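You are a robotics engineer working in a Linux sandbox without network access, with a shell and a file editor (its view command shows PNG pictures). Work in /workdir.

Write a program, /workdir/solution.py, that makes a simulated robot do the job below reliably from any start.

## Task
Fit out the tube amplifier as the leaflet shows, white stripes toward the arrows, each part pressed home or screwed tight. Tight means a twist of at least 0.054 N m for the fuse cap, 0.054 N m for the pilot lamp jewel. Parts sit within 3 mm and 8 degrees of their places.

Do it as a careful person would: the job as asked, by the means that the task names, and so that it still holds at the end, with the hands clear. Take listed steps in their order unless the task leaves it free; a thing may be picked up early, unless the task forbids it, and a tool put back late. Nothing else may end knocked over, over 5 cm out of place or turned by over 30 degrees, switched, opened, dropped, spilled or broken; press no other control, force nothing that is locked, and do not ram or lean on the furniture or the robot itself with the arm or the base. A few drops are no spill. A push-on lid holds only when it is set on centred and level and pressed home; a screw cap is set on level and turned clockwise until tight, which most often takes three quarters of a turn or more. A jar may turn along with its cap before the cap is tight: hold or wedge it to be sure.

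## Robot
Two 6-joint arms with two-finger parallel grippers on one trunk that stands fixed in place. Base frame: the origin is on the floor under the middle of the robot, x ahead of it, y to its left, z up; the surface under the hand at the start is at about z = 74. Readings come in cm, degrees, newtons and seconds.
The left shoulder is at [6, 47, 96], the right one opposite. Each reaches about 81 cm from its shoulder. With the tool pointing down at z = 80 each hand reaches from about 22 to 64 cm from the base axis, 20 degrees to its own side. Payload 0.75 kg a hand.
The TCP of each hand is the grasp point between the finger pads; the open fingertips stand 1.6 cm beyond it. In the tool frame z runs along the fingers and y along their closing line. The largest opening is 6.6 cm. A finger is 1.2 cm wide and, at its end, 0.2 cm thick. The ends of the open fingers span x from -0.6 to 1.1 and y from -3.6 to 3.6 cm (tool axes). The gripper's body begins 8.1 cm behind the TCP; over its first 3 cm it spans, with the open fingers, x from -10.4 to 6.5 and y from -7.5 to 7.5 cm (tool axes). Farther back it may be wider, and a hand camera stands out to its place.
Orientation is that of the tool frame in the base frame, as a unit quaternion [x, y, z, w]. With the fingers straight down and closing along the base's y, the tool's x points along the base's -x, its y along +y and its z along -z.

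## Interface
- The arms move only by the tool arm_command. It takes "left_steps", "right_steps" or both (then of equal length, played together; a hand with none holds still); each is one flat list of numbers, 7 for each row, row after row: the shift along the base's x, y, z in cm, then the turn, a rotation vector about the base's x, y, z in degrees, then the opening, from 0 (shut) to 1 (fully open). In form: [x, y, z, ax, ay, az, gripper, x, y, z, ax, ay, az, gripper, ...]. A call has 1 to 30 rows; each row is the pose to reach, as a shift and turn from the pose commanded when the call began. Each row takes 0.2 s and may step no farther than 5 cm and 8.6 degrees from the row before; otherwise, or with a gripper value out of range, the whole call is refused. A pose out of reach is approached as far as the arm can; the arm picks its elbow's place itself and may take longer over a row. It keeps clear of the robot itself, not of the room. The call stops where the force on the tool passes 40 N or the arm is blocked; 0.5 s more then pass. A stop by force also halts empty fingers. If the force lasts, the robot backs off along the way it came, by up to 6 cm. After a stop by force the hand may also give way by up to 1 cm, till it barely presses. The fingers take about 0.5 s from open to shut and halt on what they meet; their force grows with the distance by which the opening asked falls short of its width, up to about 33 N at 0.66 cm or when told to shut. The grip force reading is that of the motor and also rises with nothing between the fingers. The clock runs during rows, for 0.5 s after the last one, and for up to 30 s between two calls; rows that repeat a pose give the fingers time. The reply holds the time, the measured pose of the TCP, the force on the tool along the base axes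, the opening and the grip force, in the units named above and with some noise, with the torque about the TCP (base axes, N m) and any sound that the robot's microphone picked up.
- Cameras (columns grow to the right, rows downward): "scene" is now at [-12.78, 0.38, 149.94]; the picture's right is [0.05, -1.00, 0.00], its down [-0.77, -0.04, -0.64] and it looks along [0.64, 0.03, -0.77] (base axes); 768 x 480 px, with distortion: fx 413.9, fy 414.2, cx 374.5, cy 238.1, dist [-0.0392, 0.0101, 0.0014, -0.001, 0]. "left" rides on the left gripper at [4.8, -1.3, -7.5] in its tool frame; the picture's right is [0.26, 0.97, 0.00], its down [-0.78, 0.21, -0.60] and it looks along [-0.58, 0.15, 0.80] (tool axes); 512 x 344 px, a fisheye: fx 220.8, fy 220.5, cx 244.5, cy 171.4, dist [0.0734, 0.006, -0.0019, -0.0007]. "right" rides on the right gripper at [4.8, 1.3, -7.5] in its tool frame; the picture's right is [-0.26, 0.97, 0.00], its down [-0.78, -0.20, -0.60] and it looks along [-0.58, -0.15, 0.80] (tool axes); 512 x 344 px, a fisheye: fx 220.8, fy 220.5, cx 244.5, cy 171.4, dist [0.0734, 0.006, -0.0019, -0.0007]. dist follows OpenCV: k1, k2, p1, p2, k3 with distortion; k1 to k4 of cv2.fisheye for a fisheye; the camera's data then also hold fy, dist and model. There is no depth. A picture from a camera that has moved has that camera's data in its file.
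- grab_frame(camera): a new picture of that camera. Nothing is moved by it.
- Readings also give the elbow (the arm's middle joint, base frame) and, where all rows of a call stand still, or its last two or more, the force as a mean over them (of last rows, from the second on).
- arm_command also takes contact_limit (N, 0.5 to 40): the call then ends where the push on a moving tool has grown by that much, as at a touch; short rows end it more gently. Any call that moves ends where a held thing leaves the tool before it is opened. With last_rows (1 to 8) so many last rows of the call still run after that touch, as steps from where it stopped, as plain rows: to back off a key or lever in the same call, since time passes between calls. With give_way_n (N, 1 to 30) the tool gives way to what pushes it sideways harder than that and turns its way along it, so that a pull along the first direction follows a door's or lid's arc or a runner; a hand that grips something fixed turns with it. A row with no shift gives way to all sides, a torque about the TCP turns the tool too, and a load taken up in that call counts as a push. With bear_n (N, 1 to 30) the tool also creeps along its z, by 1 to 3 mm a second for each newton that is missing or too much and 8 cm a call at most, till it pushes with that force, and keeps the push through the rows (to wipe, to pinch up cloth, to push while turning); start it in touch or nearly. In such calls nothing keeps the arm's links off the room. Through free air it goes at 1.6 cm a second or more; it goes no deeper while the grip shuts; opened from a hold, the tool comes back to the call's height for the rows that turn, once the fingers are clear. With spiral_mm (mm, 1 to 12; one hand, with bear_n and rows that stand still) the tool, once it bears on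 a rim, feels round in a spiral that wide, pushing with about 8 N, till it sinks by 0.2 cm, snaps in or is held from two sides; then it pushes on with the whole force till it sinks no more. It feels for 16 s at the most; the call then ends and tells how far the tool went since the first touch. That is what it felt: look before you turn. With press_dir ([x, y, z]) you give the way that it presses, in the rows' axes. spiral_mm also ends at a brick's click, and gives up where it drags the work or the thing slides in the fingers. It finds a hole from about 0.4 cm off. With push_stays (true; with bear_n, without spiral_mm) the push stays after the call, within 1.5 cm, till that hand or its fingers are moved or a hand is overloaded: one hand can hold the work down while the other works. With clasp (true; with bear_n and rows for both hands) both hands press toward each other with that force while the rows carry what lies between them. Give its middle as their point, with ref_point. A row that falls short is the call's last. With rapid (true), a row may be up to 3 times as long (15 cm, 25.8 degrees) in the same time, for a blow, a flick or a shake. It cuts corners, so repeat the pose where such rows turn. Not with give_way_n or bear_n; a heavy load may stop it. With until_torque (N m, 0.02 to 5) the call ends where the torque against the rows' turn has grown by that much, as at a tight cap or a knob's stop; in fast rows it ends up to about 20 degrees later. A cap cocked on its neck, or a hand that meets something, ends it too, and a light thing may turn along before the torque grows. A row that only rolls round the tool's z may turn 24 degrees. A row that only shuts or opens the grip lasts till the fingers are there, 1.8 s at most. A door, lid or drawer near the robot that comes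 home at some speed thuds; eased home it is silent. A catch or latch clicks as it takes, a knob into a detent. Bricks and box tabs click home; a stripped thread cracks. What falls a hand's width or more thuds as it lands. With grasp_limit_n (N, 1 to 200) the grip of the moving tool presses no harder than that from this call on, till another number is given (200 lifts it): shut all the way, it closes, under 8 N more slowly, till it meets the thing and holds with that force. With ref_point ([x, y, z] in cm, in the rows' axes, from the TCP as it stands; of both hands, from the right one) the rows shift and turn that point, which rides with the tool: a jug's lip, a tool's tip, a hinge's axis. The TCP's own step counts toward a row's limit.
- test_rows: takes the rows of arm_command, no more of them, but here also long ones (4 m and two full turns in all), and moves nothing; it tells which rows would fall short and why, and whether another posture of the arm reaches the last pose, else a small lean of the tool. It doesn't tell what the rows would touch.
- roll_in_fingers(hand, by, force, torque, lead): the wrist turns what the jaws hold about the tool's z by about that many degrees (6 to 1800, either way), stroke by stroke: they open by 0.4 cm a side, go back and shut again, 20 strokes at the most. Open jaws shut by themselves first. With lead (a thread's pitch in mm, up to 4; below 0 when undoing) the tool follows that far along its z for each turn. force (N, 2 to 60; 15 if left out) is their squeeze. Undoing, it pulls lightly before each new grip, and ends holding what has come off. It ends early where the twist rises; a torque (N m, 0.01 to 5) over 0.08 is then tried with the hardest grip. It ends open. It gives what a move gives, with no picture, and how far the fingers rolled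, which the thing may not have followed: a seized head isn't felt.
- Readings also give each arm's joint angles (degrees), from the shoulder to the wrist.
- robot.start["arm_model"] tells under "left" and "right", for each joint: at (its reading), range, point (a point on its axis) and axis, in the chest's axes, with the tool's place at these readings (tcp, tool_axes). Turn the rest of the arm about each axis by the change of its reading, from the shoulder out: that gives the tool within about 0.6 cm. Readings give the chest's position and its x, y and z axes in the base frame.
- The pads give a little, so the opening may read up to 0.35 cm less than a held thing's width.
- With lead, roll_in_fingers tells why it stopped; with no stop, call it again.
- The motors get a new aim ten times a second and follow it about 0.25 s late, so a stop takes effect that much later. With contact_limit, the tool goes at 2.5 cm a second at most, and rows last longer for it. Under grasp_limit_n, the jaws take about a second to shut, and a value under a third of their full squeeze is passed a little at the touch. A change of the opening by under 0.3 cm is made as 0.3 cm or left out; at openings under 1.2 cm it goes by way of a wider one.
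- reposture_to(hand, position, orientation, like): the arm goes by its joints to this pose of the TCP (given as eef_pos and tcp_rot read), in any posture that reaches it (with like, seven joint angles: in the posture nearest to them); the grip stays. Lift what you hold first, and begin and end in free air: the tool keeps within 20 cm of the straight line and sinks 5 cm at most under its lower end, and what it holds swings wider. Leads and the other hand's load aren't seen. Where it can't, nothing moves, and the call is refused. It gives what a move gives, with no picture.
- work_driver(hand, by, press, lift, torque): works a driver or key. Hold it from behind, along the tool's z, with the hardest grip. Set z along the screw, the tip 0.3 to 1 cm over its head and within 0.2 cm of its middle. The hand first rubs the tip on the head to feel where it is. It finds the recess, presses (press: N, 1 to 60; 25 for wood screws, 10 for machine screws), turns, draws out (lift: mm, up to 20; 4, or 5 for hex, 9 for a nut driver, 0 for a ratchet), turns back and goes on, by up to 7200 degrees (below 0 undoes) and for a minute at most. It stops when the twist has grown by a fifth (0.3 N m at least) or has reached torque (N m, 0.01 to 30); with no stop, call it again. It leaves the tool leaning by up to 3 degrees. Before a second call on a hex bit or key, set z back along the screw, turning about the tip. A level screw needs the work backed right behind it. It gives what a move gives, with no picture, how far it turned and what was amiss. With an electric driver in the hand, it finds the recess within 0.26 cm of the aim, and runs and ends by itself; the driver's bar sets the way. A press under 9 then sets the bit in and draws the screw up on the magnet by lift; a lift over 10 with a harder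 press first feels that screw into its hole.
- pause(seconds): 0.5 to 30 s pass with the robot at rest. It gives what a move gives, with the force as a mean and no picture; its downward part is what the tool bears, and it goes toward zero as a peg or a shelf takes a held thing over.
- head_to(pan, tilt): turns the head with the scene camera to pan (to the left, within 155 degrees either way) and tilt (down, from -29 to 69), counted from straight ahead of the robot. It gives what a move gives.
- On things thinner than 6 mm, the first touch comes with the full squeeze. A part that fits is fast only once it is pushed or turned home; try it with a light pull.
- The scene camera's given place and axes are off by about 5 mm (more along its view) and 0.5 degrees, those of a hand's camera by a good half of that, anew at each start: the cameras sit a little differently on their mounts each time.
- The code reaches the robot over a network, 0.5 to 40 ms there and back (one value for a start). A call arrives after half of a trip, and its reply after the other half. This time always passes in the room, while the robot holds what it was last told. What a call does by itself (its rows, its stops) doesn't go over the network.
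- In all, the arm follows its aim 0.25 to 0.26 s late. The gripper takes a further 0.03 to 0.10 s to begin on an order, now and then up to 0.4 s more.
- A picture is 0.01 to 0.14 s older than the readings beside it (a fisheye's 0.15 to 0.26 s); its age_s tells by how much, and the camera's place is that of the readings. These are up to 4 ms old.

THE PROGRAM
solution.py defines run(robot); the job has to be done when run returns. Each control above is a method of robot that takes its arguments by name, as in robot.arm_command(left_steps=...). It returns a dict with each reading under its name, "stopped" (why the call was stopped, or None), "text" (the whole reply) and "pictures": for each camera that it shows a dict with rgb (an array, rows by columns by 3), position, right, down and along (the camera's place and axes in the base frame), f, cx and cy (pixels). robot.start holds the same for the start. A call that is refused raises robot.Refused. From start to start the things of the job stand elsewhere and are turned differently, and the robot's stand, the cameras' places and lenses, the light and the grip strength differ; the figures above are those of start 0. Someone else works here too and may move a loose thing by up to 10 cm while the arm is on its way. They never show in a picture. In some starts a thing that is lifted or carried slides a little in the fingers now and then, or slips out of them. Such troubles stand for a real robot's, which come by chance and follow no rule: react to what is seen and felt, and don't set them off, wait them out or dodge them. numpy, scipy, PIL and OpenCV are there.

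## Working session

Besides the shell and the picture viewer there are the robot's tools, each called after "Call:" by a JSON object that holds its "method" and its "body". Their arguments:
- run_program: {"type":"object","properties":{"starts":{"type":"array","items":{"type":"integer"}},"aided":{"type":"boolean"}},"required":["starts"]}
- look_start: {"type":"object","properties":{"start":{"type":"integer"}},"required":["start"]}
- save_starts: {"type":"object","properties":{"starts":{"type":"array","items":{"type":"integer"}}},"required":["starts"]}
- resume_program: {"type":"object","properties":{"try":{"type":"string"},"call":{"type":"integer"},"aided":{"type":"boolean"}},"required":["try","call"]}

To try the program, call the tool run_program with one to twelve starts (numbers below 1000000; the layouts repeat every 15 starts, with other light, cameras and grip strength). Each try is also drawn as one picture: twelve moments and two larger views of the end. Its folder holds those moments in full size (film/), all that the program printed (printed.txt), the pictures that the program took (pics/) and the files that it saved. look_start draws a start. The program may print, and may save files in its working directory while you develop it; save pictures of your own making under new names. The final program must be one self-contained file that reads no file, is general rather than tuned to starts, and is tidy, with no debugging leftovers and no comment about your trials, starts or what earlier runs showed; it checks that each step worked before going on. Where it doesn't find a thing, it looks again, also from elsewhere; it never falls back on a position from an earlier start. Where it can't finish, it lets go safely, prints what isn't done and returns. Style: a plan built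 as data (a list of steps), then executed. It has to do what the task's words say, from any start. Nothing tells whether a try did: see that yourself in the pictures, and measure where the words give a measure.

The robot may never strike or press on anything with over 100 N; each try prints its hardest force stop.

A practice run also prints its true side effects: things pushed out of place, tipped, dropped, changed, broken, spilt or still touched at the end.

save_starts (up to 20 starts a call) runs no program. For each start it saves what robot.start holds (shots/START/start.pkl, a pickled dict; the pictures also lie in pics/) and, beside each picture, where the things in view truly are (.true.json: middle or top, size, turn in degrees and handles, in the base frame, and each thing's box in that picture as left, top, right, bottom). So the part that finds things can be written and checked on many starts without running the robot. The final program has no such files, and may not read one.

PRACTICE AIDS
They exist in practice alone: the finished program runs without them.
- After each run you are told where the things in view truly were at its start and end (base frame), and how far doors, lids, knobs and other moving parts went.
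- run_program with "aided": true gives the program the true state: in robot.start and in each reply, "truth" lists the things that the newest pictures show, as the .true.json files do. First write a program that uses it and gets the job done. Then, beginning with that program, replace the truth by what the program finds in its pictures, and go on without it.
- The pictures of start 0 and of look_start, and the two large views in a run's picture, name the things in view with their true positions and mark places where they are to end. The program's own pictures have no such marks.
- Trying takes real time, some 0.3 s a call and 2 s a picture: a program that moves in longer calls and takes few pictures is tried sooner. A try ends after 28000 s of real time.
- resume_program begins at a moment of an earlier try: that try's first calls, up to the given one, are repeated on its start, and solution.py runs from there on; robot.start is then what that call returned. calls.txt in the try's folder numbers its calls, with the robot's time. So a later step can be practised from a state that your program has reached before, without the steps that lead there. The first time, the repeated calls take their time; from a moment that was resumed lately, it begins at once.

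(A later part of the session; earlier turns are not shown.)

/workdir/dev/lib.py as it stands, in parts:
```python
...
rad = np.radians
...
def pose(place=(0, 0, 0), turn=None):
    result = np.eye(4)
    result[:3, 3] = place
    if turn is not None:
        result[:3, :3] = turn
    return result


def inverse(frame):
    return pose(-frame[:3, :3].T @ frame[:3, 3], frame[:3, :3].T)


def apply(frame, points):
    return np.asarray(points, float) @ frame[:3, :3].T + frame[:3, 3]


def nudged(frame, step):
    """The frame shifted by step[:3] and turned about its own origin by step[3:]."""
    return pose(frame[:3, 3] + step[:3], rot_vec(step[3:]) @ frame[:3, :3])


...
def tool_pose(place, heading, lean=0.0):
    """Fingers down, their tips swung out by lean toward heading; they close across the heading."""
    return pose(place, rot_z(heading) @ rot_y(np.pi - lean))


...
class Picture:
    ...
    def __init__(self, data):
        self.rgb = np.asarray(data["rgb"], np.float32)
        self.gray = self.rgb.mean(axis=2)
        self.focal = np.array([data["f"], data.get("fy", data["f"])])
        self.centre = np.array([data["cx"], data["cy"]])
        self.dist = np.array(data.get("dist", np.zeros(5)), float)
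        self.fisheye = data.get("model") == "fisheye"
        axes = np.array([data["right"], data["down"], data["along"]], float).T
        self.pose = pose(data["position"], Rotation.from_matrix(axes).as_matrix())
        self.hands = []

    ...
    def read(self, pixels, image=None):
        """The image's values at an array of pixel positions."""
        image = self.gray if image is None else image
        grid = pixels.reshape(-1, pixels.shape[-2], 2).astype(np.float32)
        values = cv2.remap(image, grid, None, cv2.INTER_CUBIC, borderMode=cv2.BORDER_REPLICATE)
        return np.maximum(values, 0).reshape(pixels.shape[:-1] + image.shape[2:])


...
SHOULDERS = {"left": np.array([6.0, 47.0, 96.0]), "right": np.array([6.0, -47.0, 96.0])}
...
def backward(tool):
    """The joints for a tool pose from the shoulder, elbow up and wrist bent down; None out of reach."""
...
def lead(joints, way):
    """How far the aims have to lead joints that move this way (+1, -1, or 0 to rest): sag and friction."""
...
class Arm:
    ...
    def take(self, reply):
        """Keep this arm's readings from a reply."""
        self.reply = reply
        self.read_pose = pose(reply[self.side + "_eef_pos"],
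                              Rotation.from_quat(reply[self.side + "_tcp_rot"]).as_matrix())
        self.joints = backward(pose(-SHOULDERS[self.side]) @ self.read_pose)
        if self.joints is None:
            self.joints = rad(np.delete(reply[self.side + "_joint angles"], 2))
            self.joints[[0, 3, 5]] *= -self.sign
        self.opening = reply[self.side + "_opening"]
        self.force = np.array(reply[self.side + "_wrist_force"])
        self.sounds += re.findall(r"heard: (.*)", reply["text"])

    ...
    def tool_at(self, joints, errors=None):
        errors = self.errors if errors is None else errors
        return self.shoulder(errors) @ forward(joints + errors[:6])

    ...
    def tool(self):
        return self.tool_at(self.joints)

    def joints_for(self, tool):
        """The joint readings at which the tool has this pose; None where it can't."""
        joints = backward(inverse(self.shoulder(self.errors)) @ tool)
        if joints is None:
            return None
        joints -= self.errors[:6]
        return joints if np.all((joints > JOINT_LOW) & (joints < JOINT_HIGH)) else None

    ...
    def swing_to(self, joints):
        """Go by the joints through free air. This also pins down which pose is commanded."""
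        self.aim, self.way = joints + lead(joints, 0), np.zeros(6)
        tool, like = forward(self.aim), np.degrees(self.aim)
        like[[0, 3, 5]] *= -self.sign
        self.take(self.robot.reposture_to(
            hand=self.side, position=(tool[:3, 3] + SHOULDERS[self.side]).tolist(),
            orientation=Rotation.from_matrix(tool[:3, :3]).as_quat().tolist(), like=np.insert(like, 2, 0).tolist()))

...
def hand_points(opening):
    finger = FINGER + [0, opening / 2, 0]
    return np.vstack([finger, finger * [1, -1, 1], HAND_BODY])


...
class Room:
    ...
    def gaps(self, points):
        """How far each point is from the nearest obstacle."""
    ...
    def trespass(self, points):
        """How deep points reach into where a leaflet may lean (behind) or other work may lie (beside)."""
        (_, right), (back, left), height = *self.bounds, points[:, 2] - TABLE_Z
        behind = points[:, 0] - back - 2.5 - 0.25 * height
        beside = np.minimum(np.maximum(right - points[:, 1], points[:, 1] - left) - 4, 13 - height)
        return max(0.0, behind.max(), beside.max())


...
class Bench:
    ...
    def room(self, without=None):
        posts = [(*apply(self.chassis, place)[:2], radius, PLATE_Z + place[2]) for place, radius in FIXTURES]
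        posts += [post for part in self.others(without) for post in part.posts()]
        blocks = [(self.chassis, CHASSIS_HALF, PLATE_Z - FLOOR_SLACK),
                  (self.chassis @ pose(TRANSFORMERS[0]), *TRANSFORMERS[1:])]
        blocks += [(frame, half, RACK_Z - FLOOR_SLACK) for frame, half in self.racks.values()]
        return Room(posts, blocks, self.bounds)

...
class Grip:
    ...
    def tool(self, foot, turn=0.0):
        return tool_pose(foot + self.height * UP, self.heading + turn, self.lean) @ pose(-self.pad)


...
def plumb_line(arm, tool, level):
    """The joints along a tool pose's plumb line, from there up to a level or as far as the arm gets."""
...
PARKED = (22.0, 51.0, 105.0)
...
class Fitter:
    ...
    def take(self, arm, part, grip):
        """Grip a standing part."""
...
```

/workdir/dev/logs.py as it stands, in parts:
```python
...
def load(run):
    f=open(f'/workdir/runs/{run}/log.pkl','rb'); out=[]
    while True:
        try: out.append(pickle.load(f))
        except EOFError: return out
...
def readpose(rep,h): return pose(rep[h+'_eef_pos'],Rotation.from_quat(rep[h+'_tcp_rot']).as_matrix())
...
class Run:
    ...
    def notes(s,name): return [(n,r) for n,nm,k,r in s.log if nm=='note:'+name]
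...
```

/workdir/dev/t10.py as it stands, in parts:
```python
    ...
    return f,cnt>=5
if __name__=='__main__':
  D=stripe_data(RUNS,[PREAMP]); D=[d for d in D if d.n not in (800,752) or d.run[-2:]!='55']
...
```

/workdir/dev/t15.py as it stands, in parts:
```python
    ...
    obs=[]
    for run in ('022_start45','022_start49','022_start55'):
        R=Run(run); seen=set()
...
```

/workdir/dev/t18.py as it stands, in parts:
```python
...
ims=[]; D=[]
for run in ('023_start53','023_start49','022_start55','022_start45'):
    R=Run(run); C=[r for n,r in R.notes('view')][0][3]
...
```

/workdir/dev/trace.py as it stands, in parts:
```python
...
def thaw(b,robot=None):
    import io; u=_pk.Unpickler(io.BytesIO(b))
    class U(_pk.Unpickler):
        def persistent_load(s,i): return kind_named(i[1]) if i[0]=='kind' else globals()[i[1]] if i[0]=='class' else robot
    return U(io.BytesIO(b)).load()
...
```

View /workdir/v/a.png

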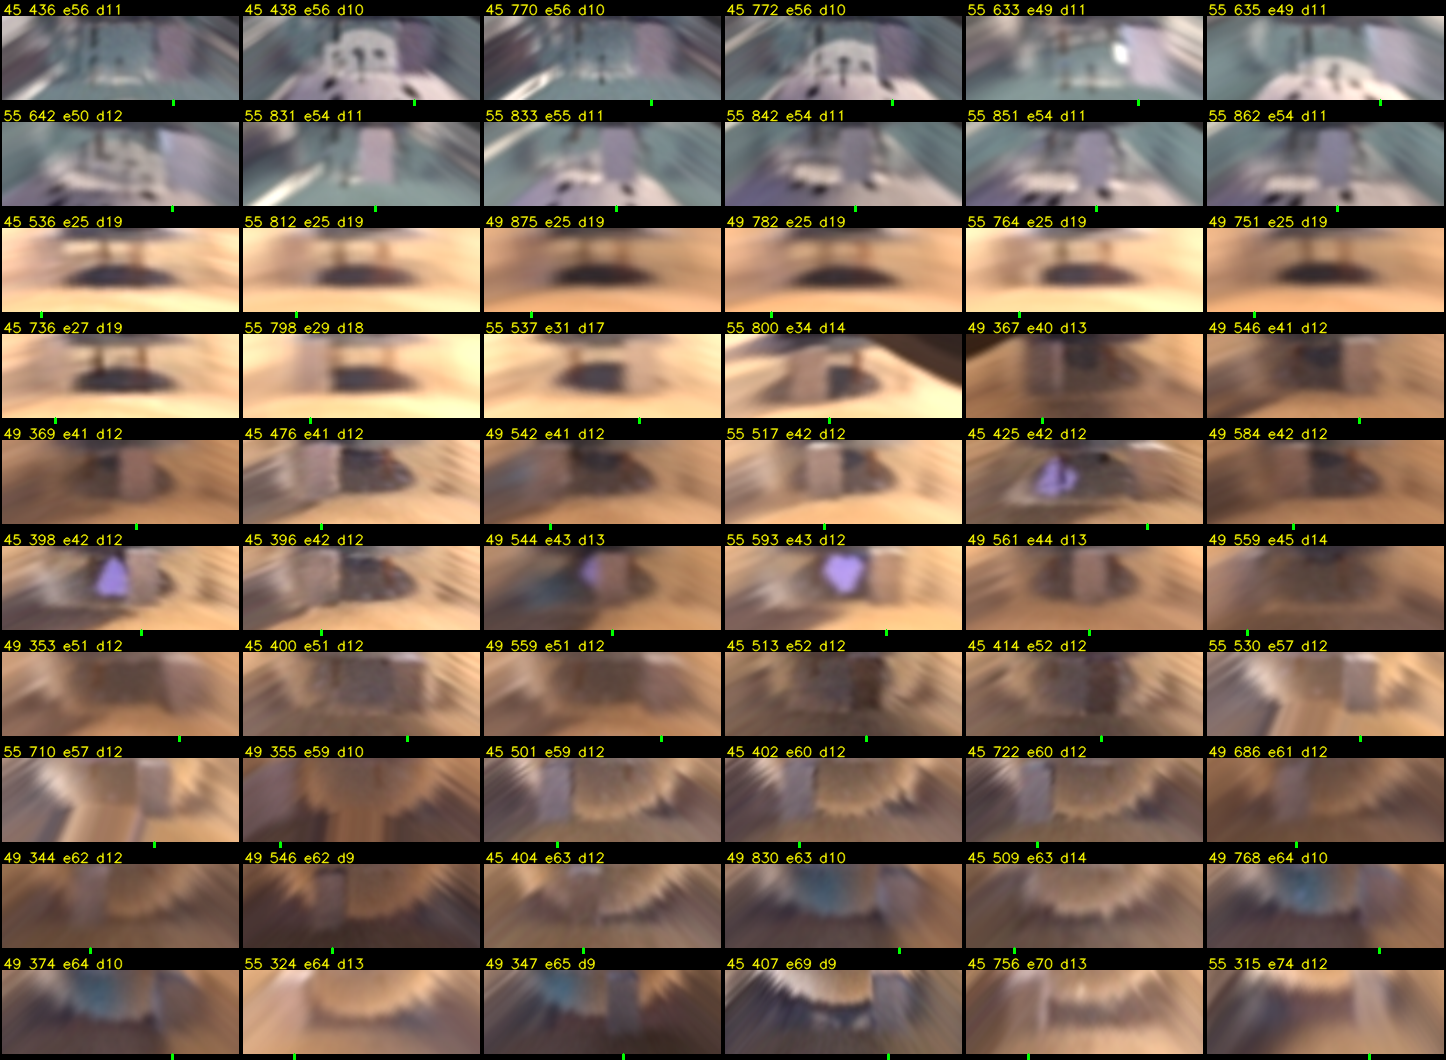

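```bash
cd /workdir; for r in 45 49 55; do echo == $r; grep -E "=====|pressed|END|: the|: there|: no " runs/022_start$r/printed.txt | cut -c1-110 | awk '/=====/{printf "\n%s %s %s",$1,$3,$4; next}{ $1=""; printf " |%s",$0}' | cut -c1-330 | head -24; done
```

```text
== 45

[42] power tube | pressed [2.82 0.91 0.27] yaw -0.1 tilt [0.5 0.9] ['snap'] | END TRUE d [ 0.02 -0.15 0. ] yaw -2 tilt 0
[80] power tube | pressed [-2.94 0.84 0.36] yaw 0.4 tilt [0.3 0.8] ['snap'] | END TRUE d [ 0.01 -0.15 0. ] yaw 0 tilt 0
[107] power tube | pressed [-8.79 0.8 0.37] yaw 0.1 tilt [0.4 1.1] ['snap'] | END TRUE d [ 0.01 -0.15 0. ] yaw 0 tilt 0
[136] power tube | pressed [-14.56 0.83 0.34] yaw 0.5 tilt [0.8 1.3] ['snap'] | END TRUE d [ 0.01 -0.15 0. ] yaw 0 tilt 0
[166] rectifier (8.7, | stops so far: 1, the hardest at 40 N | stopped in row 3 (right hand): the force on the tool passed it | pressed [8.71 0.99 0.59] yaw -0.3 tilt [-2.4 2.6] [] | and capacitors: the rectifier does not snap in
[245] rectifier (8.7, | pressed [8.98 0.69 0.36] yaw -0.2 tilt [-1.2 1.2] ['snap'] | END TRUE d [ 0.02 -0.15 0. ] yaw 0 tilt 0
[285] capacitor (14.5, | pressed [14.8 0.67 0.23] yaw 1.3 tilt [-1.5 0.6] ['snap'] | END TRUE d [ 0.01 -0.35 0. ] yaw 0 tilt 2
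[325] capacitor (12.2, | pressed [12.24 -4.71 0.38] yaw -2.2 tilt [-0.1 1.1] ['snap'] | END TRUE d [ 0.02 -0.31 0. ] yaw -3 tilt 2
[358] fuse (5.8, | END TRUE d [ 0.02 -0.2 0. ] yaw 3 tilt 0
[391] preamp tube | pressed [-0.14 -4.53 0.3 ] yaw 0.7 tilt [0.9 1.5] [] | and preamp tubes: the preamp tube does not snap in
[473] preamp tube | pressed [ 0.07 -4.2 0.67] yaw -0.1 tilt [ 0.3 -0.1] [] | and preamp tubes: the preamp tube does not snap in
[717] preamp tube | pressed [-0.08 -4.44 0.31] yaw 0.1 tilt [0.3 0.1] [] | and preamp tubes: the preamp tube does not snap in | the preamp tube does not snap in | there is no free way for the right arm
== 49

[42] power tube | pressed [2.84 0.98 0.23] yaw -0.9 tilt [0.8 0.9] ['snap'] | END TRUE d [ 0.02 -0.15 0. ] yaw -2 tilt 0
[84] power tube | pressed [-3.05 0.96 0.28] yaw 0.2 tilt [1.3 0.7] ['snap'] | END TRUE d [ 0.01 -0.15 0. ] yaw -4 tilt 0
[130] power tube | pressed [-8.58 1.16 0.22] yaw -0.2 tilt [-0.7 -0.9] ['snap'] | END TRUE d [ 0.01 -0.25 0. ] yaw 0 tilt 0
[163] power tube | pressed [-14.56 0.98 0.08] yaw 0.5 tilt [0.9 0.7] ['snap'] | END TRUE d [ 0.01 -0.25 0. ] yaw 1 tilt 0
[189] rectifier (8.7, | pressed [8.79 0.68 0.29] yaw -0.2 tilt [-0.5 1.5] ['snap'] | END TRUE d [ 0.02 -0.15 0. ] yaw 1 tilt 0
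[222] capacitor (14.5, | pressed [14.45 0.98 0.4 ] yaw 0.1 tilt [-0.1 1.9] ['snap'] | END TRUE d [-0.08 0.05 0. ] yaw 1 tilt 3
[256] capacitor (12.2, | pressed [12.32 -4.36 0.13] yaw -0.1 tilt [-0.2 1.1] ['snap'] | END TRUE d [ 0.12 -0.12 0. ] yaw -1 tilt 1
[285] fuse (5.8, | END TRUE d [ 0.12 -0.2 0. ] yaw 10 tilt 0
[311] preamp tube | and preamp tubes: the preamp tube does not find its seat
[539] preamp tube | pressed [ 0.19 -4.16 0.7 ] yaw 0.5 tilt [-0.5 -0.5] [] | and preamp tubes: the preamp tube does not snap in
[679] preamp tube | and preamp tubes: the preamp tube is not where it was
[717] preamp tube | and preamp tubes: the preamp tube is not where it was
[748] preamp tube | and preamp tubes: the preamp tube is not where it was
[779] preamp tube | and preamp tubes: the preamp tube is not where it was
[810] preamp tube | and preamp tubes: the preamp tube is not where it was
[841] preamp tube | and preamp tubes: the preamp tube is not where it was
[872] preamp tube | and preamp tubes: the preamp tube is not where it was
[903] fuse cap | END
[928] shield (0.0, | cap and shields: the shield is not where it was
[939] shield (0.0, | cap and shields: the shield is not where it was
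[948] shield (0.0, | cap and shields: the shield is not where it was
[957] shield (-5.8, | cap and shields: the shield is not where it was
[966] shield (-5.8, | cap and shields: the shield is not where it was
== 55

[42] power tube | pressed [2.58 0.66 0.23] yaw -0.0 tilt [1.8 1.5] ['snap'] | END TRUE d [-0.01 -0.3 0. ] yaw -2 tilt 0
[83] power tube | pressed [-3.06 0.76 0.25] yaw -0.2 tilt [0.3 1.2] ['snap'] | END TRUE d [ 0.07 -0.2 0. ] yaw -3 tilt 0
[113] power tube | pressed [-8.86 0.79 0.29] yaw -0.2 tilt [0.5 1.1] ['snap'] | END TRUE d [ 0.04 -0.19 0. ] yaw -3 tilt 0
[143] power tube | pressed [-14.6 0.76 0.29] yaw -0.5 tilt [0.3 1.1] ['snap'] | END TRUE d [ 0.01 -0.18 0. ] yaw 2 tilt 0
[170] rectifier (8.7, | pressed [8.84 0.79 0.21] yaw 0.2 tilt [-0.5 0.9] ['snap'] | END TRUE d [ 0.02 -0.31 0. ] yaw 2 tilt 0
[209] capacitor (14.5, | and capacitors: the capacitor is not where it was
[221] capacitor (14.5, | and capacitors: the capacitor is not between the fingers
[232] capacitor (14.5, | and capacitors: the capacitor is not where it was
[241] capacitor (12.2, | and capacitors: the capacitor is not where it was
[250] capacitor (12.2, | and capacitors: the capacitor is not where it was
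[259] capacitor (12.2, | and capacitors: the capacitor is not where it was
[268] fuse (5.8, | END TRUE d [ 0.04 -0.34 0. ] yaw -6 tilt 0
[306] preamp tube | pressed [-0.03 -4.21 0.75] yaw -0.6 tilt [-0.3 -0.1] [] | and preamp tubes: the preamp tube does not snap in
[514] preamp tube | and preamp tubes: the preamp tube is not where it was
[552] preamp tube | and preamp tubes: the preamp tube is not where it was
[588] preamp tube | pressed [-5.71 -4.31 0.83] yaw -0.6 tilt [-0.9 0.5] [] | and preamp tubes: the preamp tube does not snap in
[680] preamp tube | and preamp tubes: the preamp tube is not where it was
[731] preamp tube | and preamp tubes: the preamp tube is not where it was
[779] preamp tube | pressed [-11.59 -4.53 0.29] yaw -0.1 tilt [0.2 0.6] ['snap'] | END TRUE d [ 0.05 -0.22 0. ] yaw -1 tilt 0
[882] fuse cap | END
[919] shield (0.0, | cap and shields: the shield is not where it was
[930] shield (0.0, | cap and shields: the shield is not where it was
[939] shield (0.0, | cap and shields: the shield is not where it was
```

```bash
cd /workdir; grep -h -A9 "TWIST" runs/022_start*/printed.txt | grep -v stripe | cut -c1-130 | head -40; echo; sed -n '/^\[306\] =====/,/^\[514\]/p' runs/022_start55/printed.txt | grep -v -E "stripe|locate" | cut -c1-200 | head -20;  sed -n '/^\[473\] =====/,/^\[717\]/p' runs/022_start45/printed.txt | grep -v -E "stripe|locate" | cut -c1-200 | head -24
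```

```text
[306] ===== preamp tube (0.0, -4.4) 
[326] choose left [55.07 25.13 75.5 ] cost 0.9 h 3.6 lean 36 head -102 turn 65 
[335]  lower h -0.04 off [0.07 0.11] rot [ 0.7 -0.2  0.3] F [-8.7  1.   3.2]
[337]  took opening 1.95 of 2.06 pad off [ 0.03  0.05 -0.11]
[340]  view None fits 0.44 0.45 moved [ 0.09 -0.11 -0.07] marks 30 [-0.06  0.02  0.02] at [ 0.09 -4.08  4.17] yaw 0.0 tilt [-1.2 -0.2] TRUE d [-0.04 -0.15  0.03] yaw 75 tilt 0
[342]  view None fits 0.43 0.42 moved [ 0.07 -0.05 -0.08] marks 26 [-0.09  0.01 -0.01] at [-0.14 -4.33  2.05] yaw 0.0 tilt [0.7 0.4] TRUE d [ 0.07 -0.19 -0.05] yaw 75 tilt 1
[349]  lower h 0.49 off [ 0.07 -0.06] rot [ 0.9 -0.1  0.2] F [-10.6  11.2   8.6]
[351]  view 0.79 fits 0.50 0.50 moved [ 0.07 -0.09 -0.12] marks 26 [-0.08  0.04 -0.03] at [ 0.13 -4.35  0.8 ] yaw 0.2 tilt [1.1 1. ] TRUE d [-0.01 -0.19  0.  ] yaw 75 tilt 2
[363]  lower h 0.45 off [ 0.07 -0.04] rot [ 1.5  2.  -0.4] F [-11.   10.8   8. ]
[365]  view 0.75 fits 0.43 0.41 moved [ 0.08 -0.08 -0.11] marks 26 [-0.08  0.06 -0.01] at [ 0.06 -4.31  0.75] yaw -0.4 tilt [1.6 1.9] TRUE d [ 0.07 -0.23 -0.05] yaw 74 tilt 4
[377]  lower h 0.48 off [ 0.15 -0.04] rot [-0.5 -0.5 -0.2] F [ 14.7 -16.   -0.4]
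[379]  view 0.78 fits 0.40 0.46 moved [ 0.07 -0.02 -0.07] marks 25 [-0.08  0.03  0.01] at [ 0.06 -4.31  0.8 ] yaw -0.2 tilt [-0.2 -1. ] TRUE d [ 0.06 -0.33  0.  ] yaw 74 tilt 1
[388]  lower h 0.46 off [ 0.19 -0.3 ] rot [-0.3 -0.4 -0.2] F [-5.7  6.3  8.2]
[390]  view 0.76 fits 0.35 0.42 moved [ 0.17  0.01 -0.11] marks 24 [-0.09  0.04  0.02] at [ 0.16 -4.07  0.78] yaw -0.1 tilt [-0.8 -0.8] TRUE d [-0.02 -0.37  0.02] yaw 73 tilt 4
[403]  lower h 0.43 off [ 0.18 -0.21] rot [-0.2  0.3 -0.4] F [-14.9  16.5   6.3]
[405]  view 0.73 fits 0.32 0.36 moved [ 0.24 -0.02 -0.17] marks 25 [-0.11  0.04 -0.  ] at [ 0.24 -4.03  0.75] yaw -0.3 tilt [0.6 0.6] TRUE d [-0.   -0.42  0.05] yaw 73 tilt 6
[413]  lower h 0.54 off [ 0.12 -0.11] rot [-2.  -1.  -0.7] F [ 15.1 -18.   -1.2]
[415]  view 0.84 fits 0.29 0.36 moved [ 0.18 -0.19 -0.18] marks 25 [-0.05  0.04 -0.01] at [ 0.31 -4.46  0.86] yaw -0.9 tilt [-2.8 -0.4] TRUE d [-0.31 -0.37  0.14] yaw 72 tilt 3
[426]  lower h 0.56 off [ 0.11 -0.34] rot [-0.9 -0.5 -0.4] F [ 2.2 -3.5  8.4]
[428]  view 0.86 fits 0.25 0.39 moved [0. 0. 0.] marks 25 [-0.08  0.05  0.  ] at [ 0.32 -4.64  0.88] yaw -0.4 tilt [3.8 4. ] TRUE d [ 0.08 -0.13  0.02] yaw 73 tilt 4
[473] ===== preamp tube (0.0, -4.4) 
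[542] choose left [53.4  36.42 75.5 ] cost 0.0 h 3.6 lean 18 head -156 turn 129 
[550]  lower h 0.03 off [ 0.12 -0.05] rot [ 0.  -0.3  0.2] F [ 1.5 -0.3  4.1]
[554]  took opening 1.93 of 2.06 pad off [ 0.14 -0.04  0.29]
[557]  view None fits 0.54 0.53 moved [ 0.04 -0.05  0.09] marks 38 [0.01 0.02 0.03] at [-0.03 -4.47  3.84] yaw -0.2 tilt [-0.5 -0.1] TRUE d [-0.05 -0.03 -0.14] yaw 130 tilt 1
[559]  view None fits 0.53 0.54 moved [ 0.02 -0.08  0.07] marks 36 [0.   0.03 0.01] at [ 0.06 -4.54  2.18] yaw -0.2 tilt [-0.6  0.8] TRUE d [-0.04 -0.06 -0.08] yaw 130 tilt 1
[567]  lower h 0.59 off [ 0.11 -0.13] rot [ 0.3 -0.2  0.2] F [-7.5  7.4  9.7]
[569]  view 0.89 fits 0.46 0.51 moved [-0.11  0.05  0.11] marks 37 [0.   0.01 0.08] at [-0.03 -4.43  0.89] yaw 0.3 tilt [1.9 1.5] TRUE d [ 0.05  0.03 -0.09] yaw 132 tilt 3
[576]  lower h 0.59 off [-0.01 -0.03] rot [-1.7 -0.4 -0.4] F [ 6.8 -9.1  1.5]
[578]  view 0.89 fits 0.41 0.45 moved [-0.1   0.03  0.1 ] marks 37 [0.01 0.04 0.04] at [ 0.07 -4.41  0.89] yaw -0.5 tilt [-2.5 -0.3] TRUE d [-0.15 -0.09 -0.09] yaw 131 tilt 2
[585]  lower h 0.54 off [ 0.24 -0.09] rot [-0.4 -1.4 -0.2] F [-3.5  5.2 12. ]
[587]  view 0.84 fits 0.36 0.49 moved [0. 0. 0.] marks 36 [0.   0.02 0.04] at [-0.01 -4.45  0.85] yaw -0.2 tilt [1.6 1.7] TRUE d [ 0.14  0.05 -0.05] yaw 133 tilt 3
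[598]  lower h 0.60 off [ 0.03 -0.17] rot [2.  1.7 0. ] F [-5.5  5.8 10.3]
[600]  view 0.9 fits 0.43 0.46 moved [-0.11  0.08 -0.  ] marks 37 [-0.    0.02  0.03] at [ 0.03 -4.43  0.91] yaw 0.0 tilt [3.  3.7] TRUE d [ 0.2   0.13 -0.11] yaw 134 tilt 5
[611]  lower h 0.64 off [ 0.04 -0.01] rot [-1.6 -1.7 -0.2] F [ 7.8 -7.6  1.4]
[613]  view 0.94 fits 0.40 0.45 moved [-0.13  0.04 -0.01] marks 34 [-0.    0.    0.04] at [ 0.14 -4.34  0.94] yaw -0.2 tilt [-2.4 -1.6] TRUE d [-0.12 -0.16 -0.04] yaw 134 tilt 2
[620]  lower h 0.51 off [ 0.08 -0.14] rot [-0.4 -0.8 -0.4] F [-9.9 12.2  9.6]
[622]  view 0.81 fits 0.47 0.48 moved [ 0.13 -0.1   0.01] marks 34 [-0.01  0.01  0.06] at [ 0.18 -4.12  0.82] yaw -0.4 tilt [-0.5 -2.6] TRUE d [-0.16 -0.38 -0.02] yaw 134 tilt 1
[632]  lower h 0.65 off [ 0.22 -0.1 ] rot [-0.4 -0.5 -0. ] F [-7.4  8.6 11.4]
[634]  view 0.95 fits 0.41 0.38 moved [-0.12 -0.06 -0.01] marks 36 [0.01 0.03 0.05] at [ 0.19 -4.66  0.95] yaw 0.1 tilt [-1.7  1.7] TRUE d [-0.17 -0.04 -0.05] yaw 135 tilt 4
[641]  lower h 0.66 off [ 0.09 -0.24] rot [-0.2  0.2 -0.3] F [-3.6  3.9  4.7]
[643]  view 0.96 fits 0.41 0.39 moved [ 0.02  0.1  -0.03] marks 32 [-0.02  0.    0.03] at [-0.05 -3.96  0.97] yaw -0.3 tilt [ 1.7 -0.9] TRUE d [ 0.17 -0.24  0.03] yaw 135 tilt 3
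[653]  lower h 0.66 off [ 0.05 -0.09] rot [1.4 1.  0.3] F [-4.8  5.   9. ]
[655]  view 0.96 fits 0.41 0.43 moved [ 0.09 -0.1  -0.05] marks 35 [-0.01  0.01  0.03] at [ 0.44 -4.4   0.96] yaw 0.4 tilt [-0.4  1.1] TRUE d [-0.12 -0.2  -0.06] yaw 136 tilt 5
```

```bash
cd /workdir; grep -v -E "stripe" runs/022_start45/printed.txt | tail -32 | cut -c1-170; sed -n '/^\[166\] =====/,/^\[245\]/p' runs/022_start45/printed.txt | grep -v -E "stripe|locate" | cut -c1-220 | head -24
```

```text
    raise Trouble(f"the {load.part.kind.name} does not snap in")
<run_path>.Trouble: the preamp tube does not snap in

During handling of the above exception, another exception occurred:

Traceback (most recent call last):
  File "solution.py", line 1731, in run
    try: _run(r)
         ~~~~^^^
  File "solution.py", line 1626, in run
    undone = execute(fitter, [(title, kind, spot) for title, fittings in PLAN for kind, spot in fittings])
  File "solution.py", line 1616, in execute
    fitter.recover()
    ~~~~~~~~~~~~~~^^
  File "solution.py", line 1590, in recover
    self.survey()
    ~~~~~~~~~~~^^
  File "solution.py", line 1666, in new
    r=old(*a,**k)
  File "solution.py", line 1354, in survey
    self.park(arm)
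    ~~~~~~~~~^^^^^
  File "solution.py", line 1309, in park
    self.travel(arm, goal)
    ~~~~~~~~~~~^^^^^^^^^^^
  File "solution.py", line 1303, in travel
    up, across, down = find_way(arm, self.bench.room(load and load.part), goal, points)
                       ~~~~~~~~^^^^^^^^^^^^^^^^^^^^^^^^^^^^^^^^^^^^^^^^^^^^^^^^^^^^^^^^
  File "solution.py", line 1252, in find_way
    raise Trouble(f"there is no free way for the {arm.side} arm")
<run_path>.Trouble: there is no free way for the right arm
real time 1255, cpu 42, calls 808
[166] ===== rectifier (8.7, 1.0) 
[171] choose right [ 69.71 -23.41  74.8 ] cost 0.4 h 10.7 lean 36 head 18 turn 23 
[177]  lower h -0.42 off [-0.21 -0.07] rot [-0.3  0.6  0.1] F [-18.3  -6.8   1.2]
[179]  took opening 2.99 of 2.90 pad off [0.2  0.05 0.06]
[182]  view None fits 0.60 0.60 moved [-0.03  0.03 -0.03] marks 4 [-0.01  0.01 -0.01] at [8.6  1.2  4.07] yaw -0.1 tilt [0.3 0.1] TRUE d [ 0.02 -0.15 -0.07] yaw 0 tilt 1
[184]  view None fits 0.59 0.58 moved [ 0.    0.04 -0.03] marks 5 [-0.03  0.03 -0.01] at [8.69 1.06 2.65] yaw -0.2 tilt [-0.  -0.1] TRUE d [ 0.02 -0.22 -0.05] yaw -1 tilt 1
[188]  lower h 1.44 off [0.17 0.15] rot [-0.  -0.1 -0.5] F [-3.6 -3.9  4.9]
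[190]  view 1.64 fits 0.61 0.61 moved [-0.38 -0.32 -0.03] marks 5 [-0.01  0.03 -0.  ] at [8.91 0.79 1.63] yaw -0.4 tilt [-1.9  2.1] TRUE d [-0.29  0.06 -0.23] yaw -1 tilt 4
[205]  lower h 0.27 off [0.09 0.08] rot [-2.3  2.5 -0.1] F [-5.5 -5.3  6.4]
   [211] stops so far: 1, the hardest at 40 N | stopped in row 3 (right hand): the force on the tool passed its limit at 40 N (the readings are from after the stop); the commanded pose is now the measured one
[212]  pressed [8.71 0.99 0.59] yaw -0.3 tilt [-2.4  2.6] []
rectifier and capacitors: the rectifier does not snap in
[239]  lower h 0.19 off [0.18 0.12] rot [ 1.4 -3.6  0. ] F [21.1  8.  -0.6]
[245] survey 19 [47.18  8.94] [('shield', [28.7, 26.9]), ('shield', [42.7, 31.2]), ('shield', [46.3, 42.4]), ('knob', [49.6, -33.9]), ('knob', [34.4, -13.5]), ('knob', [53.8, -27.1]), ('fuse c', [41.4, -19.9]), ('jewel',
```

```bash
cd /workdir; cat > dev/t22.py <<'E'
from logs import *
import base64
exec(open('/workdir/dev/trace.py').read().split('F=None')[0])
R=Run(sys.argv[1]); side=sys.argv[2]; n0,n1=int(sys.argv[3]),int(sys.argv[4])
F=thaw([r for n,r in R.notes('snap') if n<=n1][-1][1]); a=F.arms[side=='right']; C=F.bench.chassis
views=R.notes('view'); held=None
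for n,nm,kw,r in R.log:
    if nm=='note:view': held=inverse(a.tool)@r[1]; C=r[3]
    if nm=='arm_command' and side+'_steps' in kw:
        a.take(r); st=np.array(kw[side+'_steps']).reshape(-1,7)
        if n0<=n<=n1:
            L=inverse(C)@a.tool@(held if held is not None else np.eye(4))
            print(n,len(st),st[-1],'foot',L[:3,3],'tilt',np.degrees(L[:2,2]).round(1),'F',a.force.round(0),'q',np.degrees(a.joints).round(1),r['stopped'] or '')
E
cd dev; python3 t22.py 022_start45 right 183 212
```

```text
183 7 [-0.12  0.12 -1.29 -0.19 -0.23  0.09  0.  ] foot [8.68 1.01 2.66] tilt [0.1 0.2] F [2. 3. 4.] q [49.6 35.6 67.4 -7.4 41.3 12.3] 
185 3 [-0.   -0.01 -0.29 -0.08  0.29 -0.23  0.  ] foot [8.69 1.04 2.42] tilt [-0.  -0.1] F [3. 2. 6.] q [49.6 35.7 67.7 -7.4 40.9 12.4] 
186 3 [-0.01 -0.01 -0.33 -0.13  0.28 -0.18  0.  ] foot [9.02 0.73 1.65] tilt [-0.9  0.8] F [-7. -9. -0.] q [49.6 36.3 67.7 -7.5 41.6 12.5] 
187 3 [ 0.16  0.26 -0.34  0.11 -0.7   0.83  0.  ] foot [8.76 1.08 1.64] tilt [-0.6 -0.1] F [-6. -7.  3.] q [49.7 36.4 67.8 -7.9 40.6 12.6] 
188 3 [ 0.01  0.03 -0.35  0.44  0.64 -1.02  0.  ] foot [8.55 1.17 1.64] tilt [-0. -0.] F [-4. -4.  5.] q [49.6 36.5 67.7 -7.9 40.2 13.2] 
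189 3 [ 0.18 -0.09  1.9   0.95 -1.27  0.05  0.  ] foot [8.56 1.2  1.64] tilt [-0.1 -0.1] F [ 0. -2. -2.] q [49.6 36.5 67.7 -7.8 40.1 13. ] 
191 6 [ 0.03  0.05  2.74  1.16 -1.02  0.22  0.  ] foot [8.99 0.75 2.55] tilt [-2.1  2.3] F [ 0.  1. -8.] q [49.7 36.1 66.6 -8.  41.9 13.2] 
192 3 [ 0.15  0.22  0.22  0.59 -0.77  0.39  0.  ] foot [8.72 0.86 2.74] tilt [-1.7  2. ] F [ 2.  3. -7.] q [49.6 36.1 66.5 -7.5 41.5 12.4] 
193 3 [ 0.26 -0.03 -3.29 -1.96  1.68 -0.15  0.  ] foot [8.51 1.11 2.39] tilt [-1.5  1.6] F [-13. -15.  -2.] q [49.6 36.6 66.4 -7.6 40.6 12.4] 
194 3 [-0.12 -0.17 -0.16 -0.66  0.4   0.05  0.  ] foot [8.66 0.99 2.32] tilt [-1.8  1.9] F [-6. -7. -1.] q [49.6 36.6 66.4 -7.3 41.  12.1] 
195 3 [ 0.    0.    0.   -0.1  -0.09  0.17  0.  ] foot [8.69 1.02 2.29] tilt [-1.8  1.9] F [4. 6. 3.] q [49.5 36.6 66.5 -7.3 40.9 12. ] 
196 3 [ 0.    0.    0.    0.23  0.2  -0.39  0.  ] foot [8.72 0.99 2.25] tilt [-1.9  2. ] F [-1. -2.  1.] q [49.5 36.7 66.3 -7.4 41.2 12.3] 
197 3 [ 0.    0.    0.    0.03  0.02 -0.05  0.  ] foot [8.73 1.   2.22] tilt [-1.9  2. ] F [-2. -2.  1.] q [49.5 36.7 66.4 -7.4 41.1 12.3] 
198 3 [ 0.08  0.12 -0.28  0.16 -0.12  0.07  0.  ] foot [8.71 1.04 2.12] tilt [-1.9  2. ] F [-5. -7.  2.] q [49.5 36.8 66.3 -7.4 41.  12.2] 
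199 3 [ 0.02  0.03 -0.34 -0.04  0.2  -0.13  0.  ] foot [8.63 1.03 1.73] tilt [-1.7  2.2] F [-6. -8.  1.] q [49.5 37.2 66.4 -7.4 40.6 12.7] 
200 3 [-0.01 -0.01 -0.33 -0.23  0.19  0.    0.  ] foot [8.57 1.1  1.48] tilt [-1.7  2.2] F [-8. -8.  1.] q [49.5 37.5 66.3 -7.4 40.4 12.7] 
201 3 [-0.01 -0.01 -0.38 -0.32  0.16  0.12  0.  ] foot [8.72 1.05 0.98] tilt [-2.1  2.5] F [-13. -15.  -1.] q [49.5 38.  66.3 -7.7 40.5 12.9] 
202 3 [ 0.02  0.04 -0.34 -0.09  0.09  0.03  0.  ] foot [8.74 1.07 0.83] tilt [-2.2  2.5] F [-4. -5.  4.] q [49.5 38.1 66.4 -7.6 40.3 12.8] 
203 3 [ 0.02  0.04 -0.34 -0.09  0.09  0.03  0.  ] foot [8.72 0.96 0.48] tilt [-2.5  2.7] F [-13. -14.  -1.] q [49.5 38.5 66.2 -7.4 40.4 12.3] 
204 3 [ 0.02  0.03 -0.27 -0.06  0.06  0.02  0.  ] foot [8.71 0.97 0.47] tilt [-2.5  2.7] F [-9. -8.  3.] q [49.5 38.5 66.2 -7.4 40.4 12.3] 
205 3 [ 0.02  0.03 -0.26 -0.06  0.06  0.02  0.  ] foot [8.62 1.09 0.47] tilt [-2.2  2.5] F [-6. -5.  6.] q [49.4 38.5 66.3 -7.2 39.9 12.1] 
206 4 [-0.37 -0.35 -0.91 -1.01  1.05 -0.03  0.  ] foot [8.59 1.17 0.44] tilt [-2.1  2.3] F [ 2.  3. 10.] q [49.5 38.5 66.4 -7.5 39.6 12.3] 
207 4 [-0.25 -0.26 -1.13 -1.02  1.1  -0.13  0.  ] foot [8.63 1.08 0.37] tilt [-2.1  2.6] F [-2. -1. 14.] q [49.4 38.5 66.4 -7.4 39.8 12.5] 
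208 4 [-0.23 -0.24 -1.13 -0.95  0.99 -0.09  0.  ] foot [8.65 1.07 0.36] tilt [-2.2  2.6] F [ 3.  5. 20.] q [49.4 38.5 66.5 -7.3 39.7 12.4] 
209 4 [-0.24 -0.25 -1.06 -0.96  0.97 -0.07  0.  ] foot [8.67 1.06 0.36] tilt [-2.2  2.6] F [ 2.  1. 24.] q [49.4 38.5 66.6 -7.3 39.7 12.4] 
210 4 [-0.26 -0.27 -1.04 -0.98  0.97 -0.08  0.  ] foot [8.77 0.94 0.35] tilt [-2.4  2.9] F [ 2.  3. 28.] q [49.4 38.5 66.4 -7.2 40.2 12.3] 
211 4 [-0.21 -0.22 -0.99 -0.82  0.76 -0.01  0.  ] foot [8.74 0.94 0.39] tilt [-2.3  2.8] F [1. 2. 2.] q [49.4 38.4 66.6 -7.1 40.  12.3] stopped in row 3 (right hand): the force on the tool passed its limit at 40 N (the readings are from after the stop); the commanded pose is now the measured one
212 3 [ 0.19  0.22  2.21  1.66 -1.42  0.01  0.  ] foot [8.73 1.   0.59] tilt [-2.4  2.6] F [ 1. -0. -6.] q [49.5 38.4 66.2 -7.6 40.4 12.7] 
```

```bash
cd /workdir; cat > dev/t23.py <<'E'
from logs import *
exec(open('/workdir/dev/trace.py').read().split('F=None')[0])
R=Run('022_start45'); F=thaw(R.notes('snap')[-1][1][1]); last=R.replies[max(n for n,r in R.replies.items() if 'left_eef_pos' in r)]
for a in F.arms: a.take(last); print(a.side,a.tool[:3,3],a.tool[:3,2],np.degrees(a.joints))
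print([(n,[k for k in kw if 'steps' in k]) for n,nm,kw,r in R.log if nm=='arm_command' and 'right_steps' in kw][-3:])
a=F.arms[1]; room=F.bench.room(); goal=tool_pose(np.multiply(PARKED,[1,-1,1]),0); pts=hand_points(6.6)
up=plumb_line(a,a.tool,110); print(len(up)); 
for s in np.linspace(0,1,12):
    q=up[-1]+s*(a.joints_for(goal)-up[-1]); P=apply(a.tool_at(q),pts); print(a.tool_at(q)[:3,3],room.gaps(P).min().round(1),round(room.trespass(P),1))
print(room.bounds)
E
cd dev; python3 t23.py; grep -E "choose" ../runs/022_start45/printed.txt | tail -3
```

```text
left [ 22.11  51.16 105.13] [-0. -0. -1.] [ 14.64 -36.91 123.72  -0.3   93.39  15.31]
right [ 22.8  -50.63 110.69] [ 0.1   0.01 -1.  ] [-14.46 -37.9  113.81   2.11  98.83 -14.38]
[(469, ['right_steps']), (713, ['right_steps']), (806, ['right_steps'])]
1
[ 22.8  -50.63 110.69] 35.6 0.0
[ 22.77 -50.67 110.17] 35.1 0.0
[ 22.74 -50.71 109.66] 34.6 0.0
[ 22.69 -50.75 109.14] 34.1 0.0
[ 22.64 -50.79 108.62] 33.6 0.0
[ 22.57 -50.83 108.1 ] 33.0 0.0
[ 22.5  -50.86 107.58] 32.5 0.0
[ 22.42 -50.89 107.07] 32.0 0.0
[ 22.33 -50.92 106.55] 31.5 0.0
[ 22.23 -50.95 106.03] 31.0 0.0
[ 22.12 -50.98 105.52] 30.5 0.0
[ 22. -51. 105.] 30.0 0.0
(array([ 27.45, -33.87]), array([73.51, 52.52]))
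[425] choose left [58.71 35.82 75.5 ] cost 0.0 h 3.6 lean 18 head -18 turn -10 
[542] choose left [53.4  36.42 75.5 ] cost 0.0 h 3.6 lean 18 head -156 turn 129 
[756] choose left [58.92 35.55 75.5 ] cost 0.0 h 3.6 lean 18 head -12 turn -11 
```

```bash
cd /workdir; cat >> dev/t23.py <<'E'
prev=None
for n,nm,kw,r in R.log:
    if nm=='arm_command' and n>350 and ('right_steps' in kw or n%100==0): print(n,np.array(kw.get('right_steps',[0]*7)).reshape(-1,7)[-1],len(kw.get('right_steps',[]))//7,r['right_eef_pos'],r['right_joint angles'],r['stopped'])
E
cd dev; python3 t23.py | tail -14
```

```text
385 [-0.01  0.01 -0.35 -0.1   0.08  0.05  0.  ] 3 [43.31, 3.26, 85.31] [57.5, 48.7, 0.0, 56.4, -15.9, 54.8, 39.6] None
386 [-0.01  0.01 -0.35 -0.1   0.08  0.06  0.  ] 3 [43.31, 3.19, 84.87] [57.6, 49.1, 0.0, 56.6, -16.2, 54.6, 39.8] None
387 [-0.01  0.01 -0.35 -0.09  0.08  0.06  0.  ] 3 [43.26, 3.16, 84.61] [57.5, 49.3, 0.0, 56.6, -16.1, 54.6, 39.9] None
388 [-0.02 -0.03 -0.16  0.4   0.32 -1.35  0.  ] 3 [43.31, 3.13, 84.48] [57.4, 49.4, 0.0, 56.6, -15.9, 54.6, 40.6] None
389 [0.   0.   0.   0.   0.   0.   0.27] 4 [43.32, 3.13, 84.48] [57.4, 49.4, 0.0, 56.6, -15.9, 54.6, 40.6] None
390 [ 0.35  0.53  7.57  3.39 -3.01  0.21  0.27] 9 [43.64, 3.32, 88.81] [57.5, 46.5, 0.0, 54.1, -16.0, 58.4, 40.0] None
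392 [ -8.42 -49.73  19.38 -10.79  18.36 -17.85   0.27] 30 [35.98, -45.79, 111.27] [4.4, -15.4, 0.0, 96.7, -3.1, 91.4, -2.5] None
393 [-13.08  -4.98  -4.99   3.24   6.21  -5.91   0.27] 11 [22.44, -50.98, 106.6] [-14.5, -37.2, 0.0, 121.3, 0.8, 94.5, -14.9] None
469 [ 0.36 -0.01  1.54 -0.05 -1.41  0.03  0.27] 3 [22.52, -50.8, 107.99] [-14.2, -37.8, 0.0, 119.0, 1.1, 96.0, -14.5] None
500 [0 0 0 0 0 0 0] 0 [22.56, -50.78, 108.24] [-14.2, -37.7, 0.0, 118.5, 1.2, 96.3, -14.5] None
700 [0 0 0 0 0 0 0] 0 [22.57, -50.77, 108.23] [-14.2, -37.7, 0.0, 118.5, 1.2, 96.3, -14.5] None
713 [ 0.07  0.18  1.39  0.01 -1.48 -0.    0.27] 2 [22.69, -50.7, 109.25] [-14.4, -37.7, 0.0, 116.5, 1.6, 97.4, -14.6] None
800 [0 0 0 0 0 0 0] 0 [22.74, -50.74, 109.6] [-14.5, -37.9, 0.0, 116.0, 1.7, 97.6, -14.7] None
806 [ 0.16  0.1   1.26  0.23 -1.15  0.12  0.27] 2 [22.78, -50.59, 110.61] [-14.3, -37.9, 0.0, 114.0, 1.9, 98.9, -14.3] None
```

```bash
cd /workdir; cat > dev/t24.py <<'E'
from logs import *
import matplotlib; matplotlib.use('Agg'); import matplotlib.pyplot as plt
def chain(run):
    L=load(run); cmd={}; out=[]; prev={}
    for n,nm,kw,r in L:
        if nm=='reposture_to': cmd[kw['hand']]=pose(kw['position'],Rotation.from_quat(kw['orientation']).as_matrix())
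        if nm=='arm_command':
            for s in ('left','right'):
                if s+'_steps' in kw and s in cmd:
                    st=np.array(kw[s+'_steps']).reshape(-1,7); cmd[s]=nudged(cmd[s],np.r_[st[-1,:3],rad(st[-1,3:6])])
                    if r['stopped']: cmd[s]=readpose(r,s); continue
                    S=pose(-SHOULDERS[s]); q=backward(S@readpose(r,s)); a=backward(S@cmd[s])
                    if q is None or a is None: continue
                    if s in prev and len(st)>1 and np.allclose(st[-1],st[-2]): out.append((s=='left',n,r[s+'_opening'],st[-1,6],*q,*(q-a),*(q-prev[s])))
                    prev[s]=q
    return np.array(out)
if __name__=='__main__':
  fig,ax=plt.subplots(4,4,figsize=(18,12))
  for i,run in enumerate(['022_start45','022_start49','022_start55','023_start53']):
    D=chain(run); D=D[D[:,3]>0]; q,e,d=D[:,4:10],D[:,10:16],D[:,16:22]
    res=np.degrees(np.array([ee+lead(qq,np.sign(dd)) for qq,ee,dd in zip(q,e,d)]))
    for k,j in enumerate((1,2,4)):
        m=abs(d[:,j])>rad(.3); ax[i,k].scatter(np.degrees(q[m,j]),res[m,j],c=np.where(D[m,0]>0,'b','r'),s=np.where(d[m,j]>0,30,6)); ax[i,k].set_title(run+' joint %d'%j); ax[i,k].grid()
    m=abs(d[:,3])>rad(.3); ax[i,3].scatter(np.degrees(q[m,3]),res[m,3],c=np.where(D[m,0]>0,'b','r'),s=np.where(d[m,3]>0,30,6)); ax[i,3].grid()
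  plt.tight_layout(); plt.savefig('/workdir/v/a.png',dpi=80)
E
cd dev; python3 t24.py
```

```text
Traceback (most recent call last):
  File "/workdir/dev/t24.py", line 2, in <module>
    import matplotlib; matplotlib.use('Agg'); import matplotlib.pyplot as plt
    ^^^^^^^^^^^^^^^^^
ModuleNotFoundError: No module named 'matplotlib'
```

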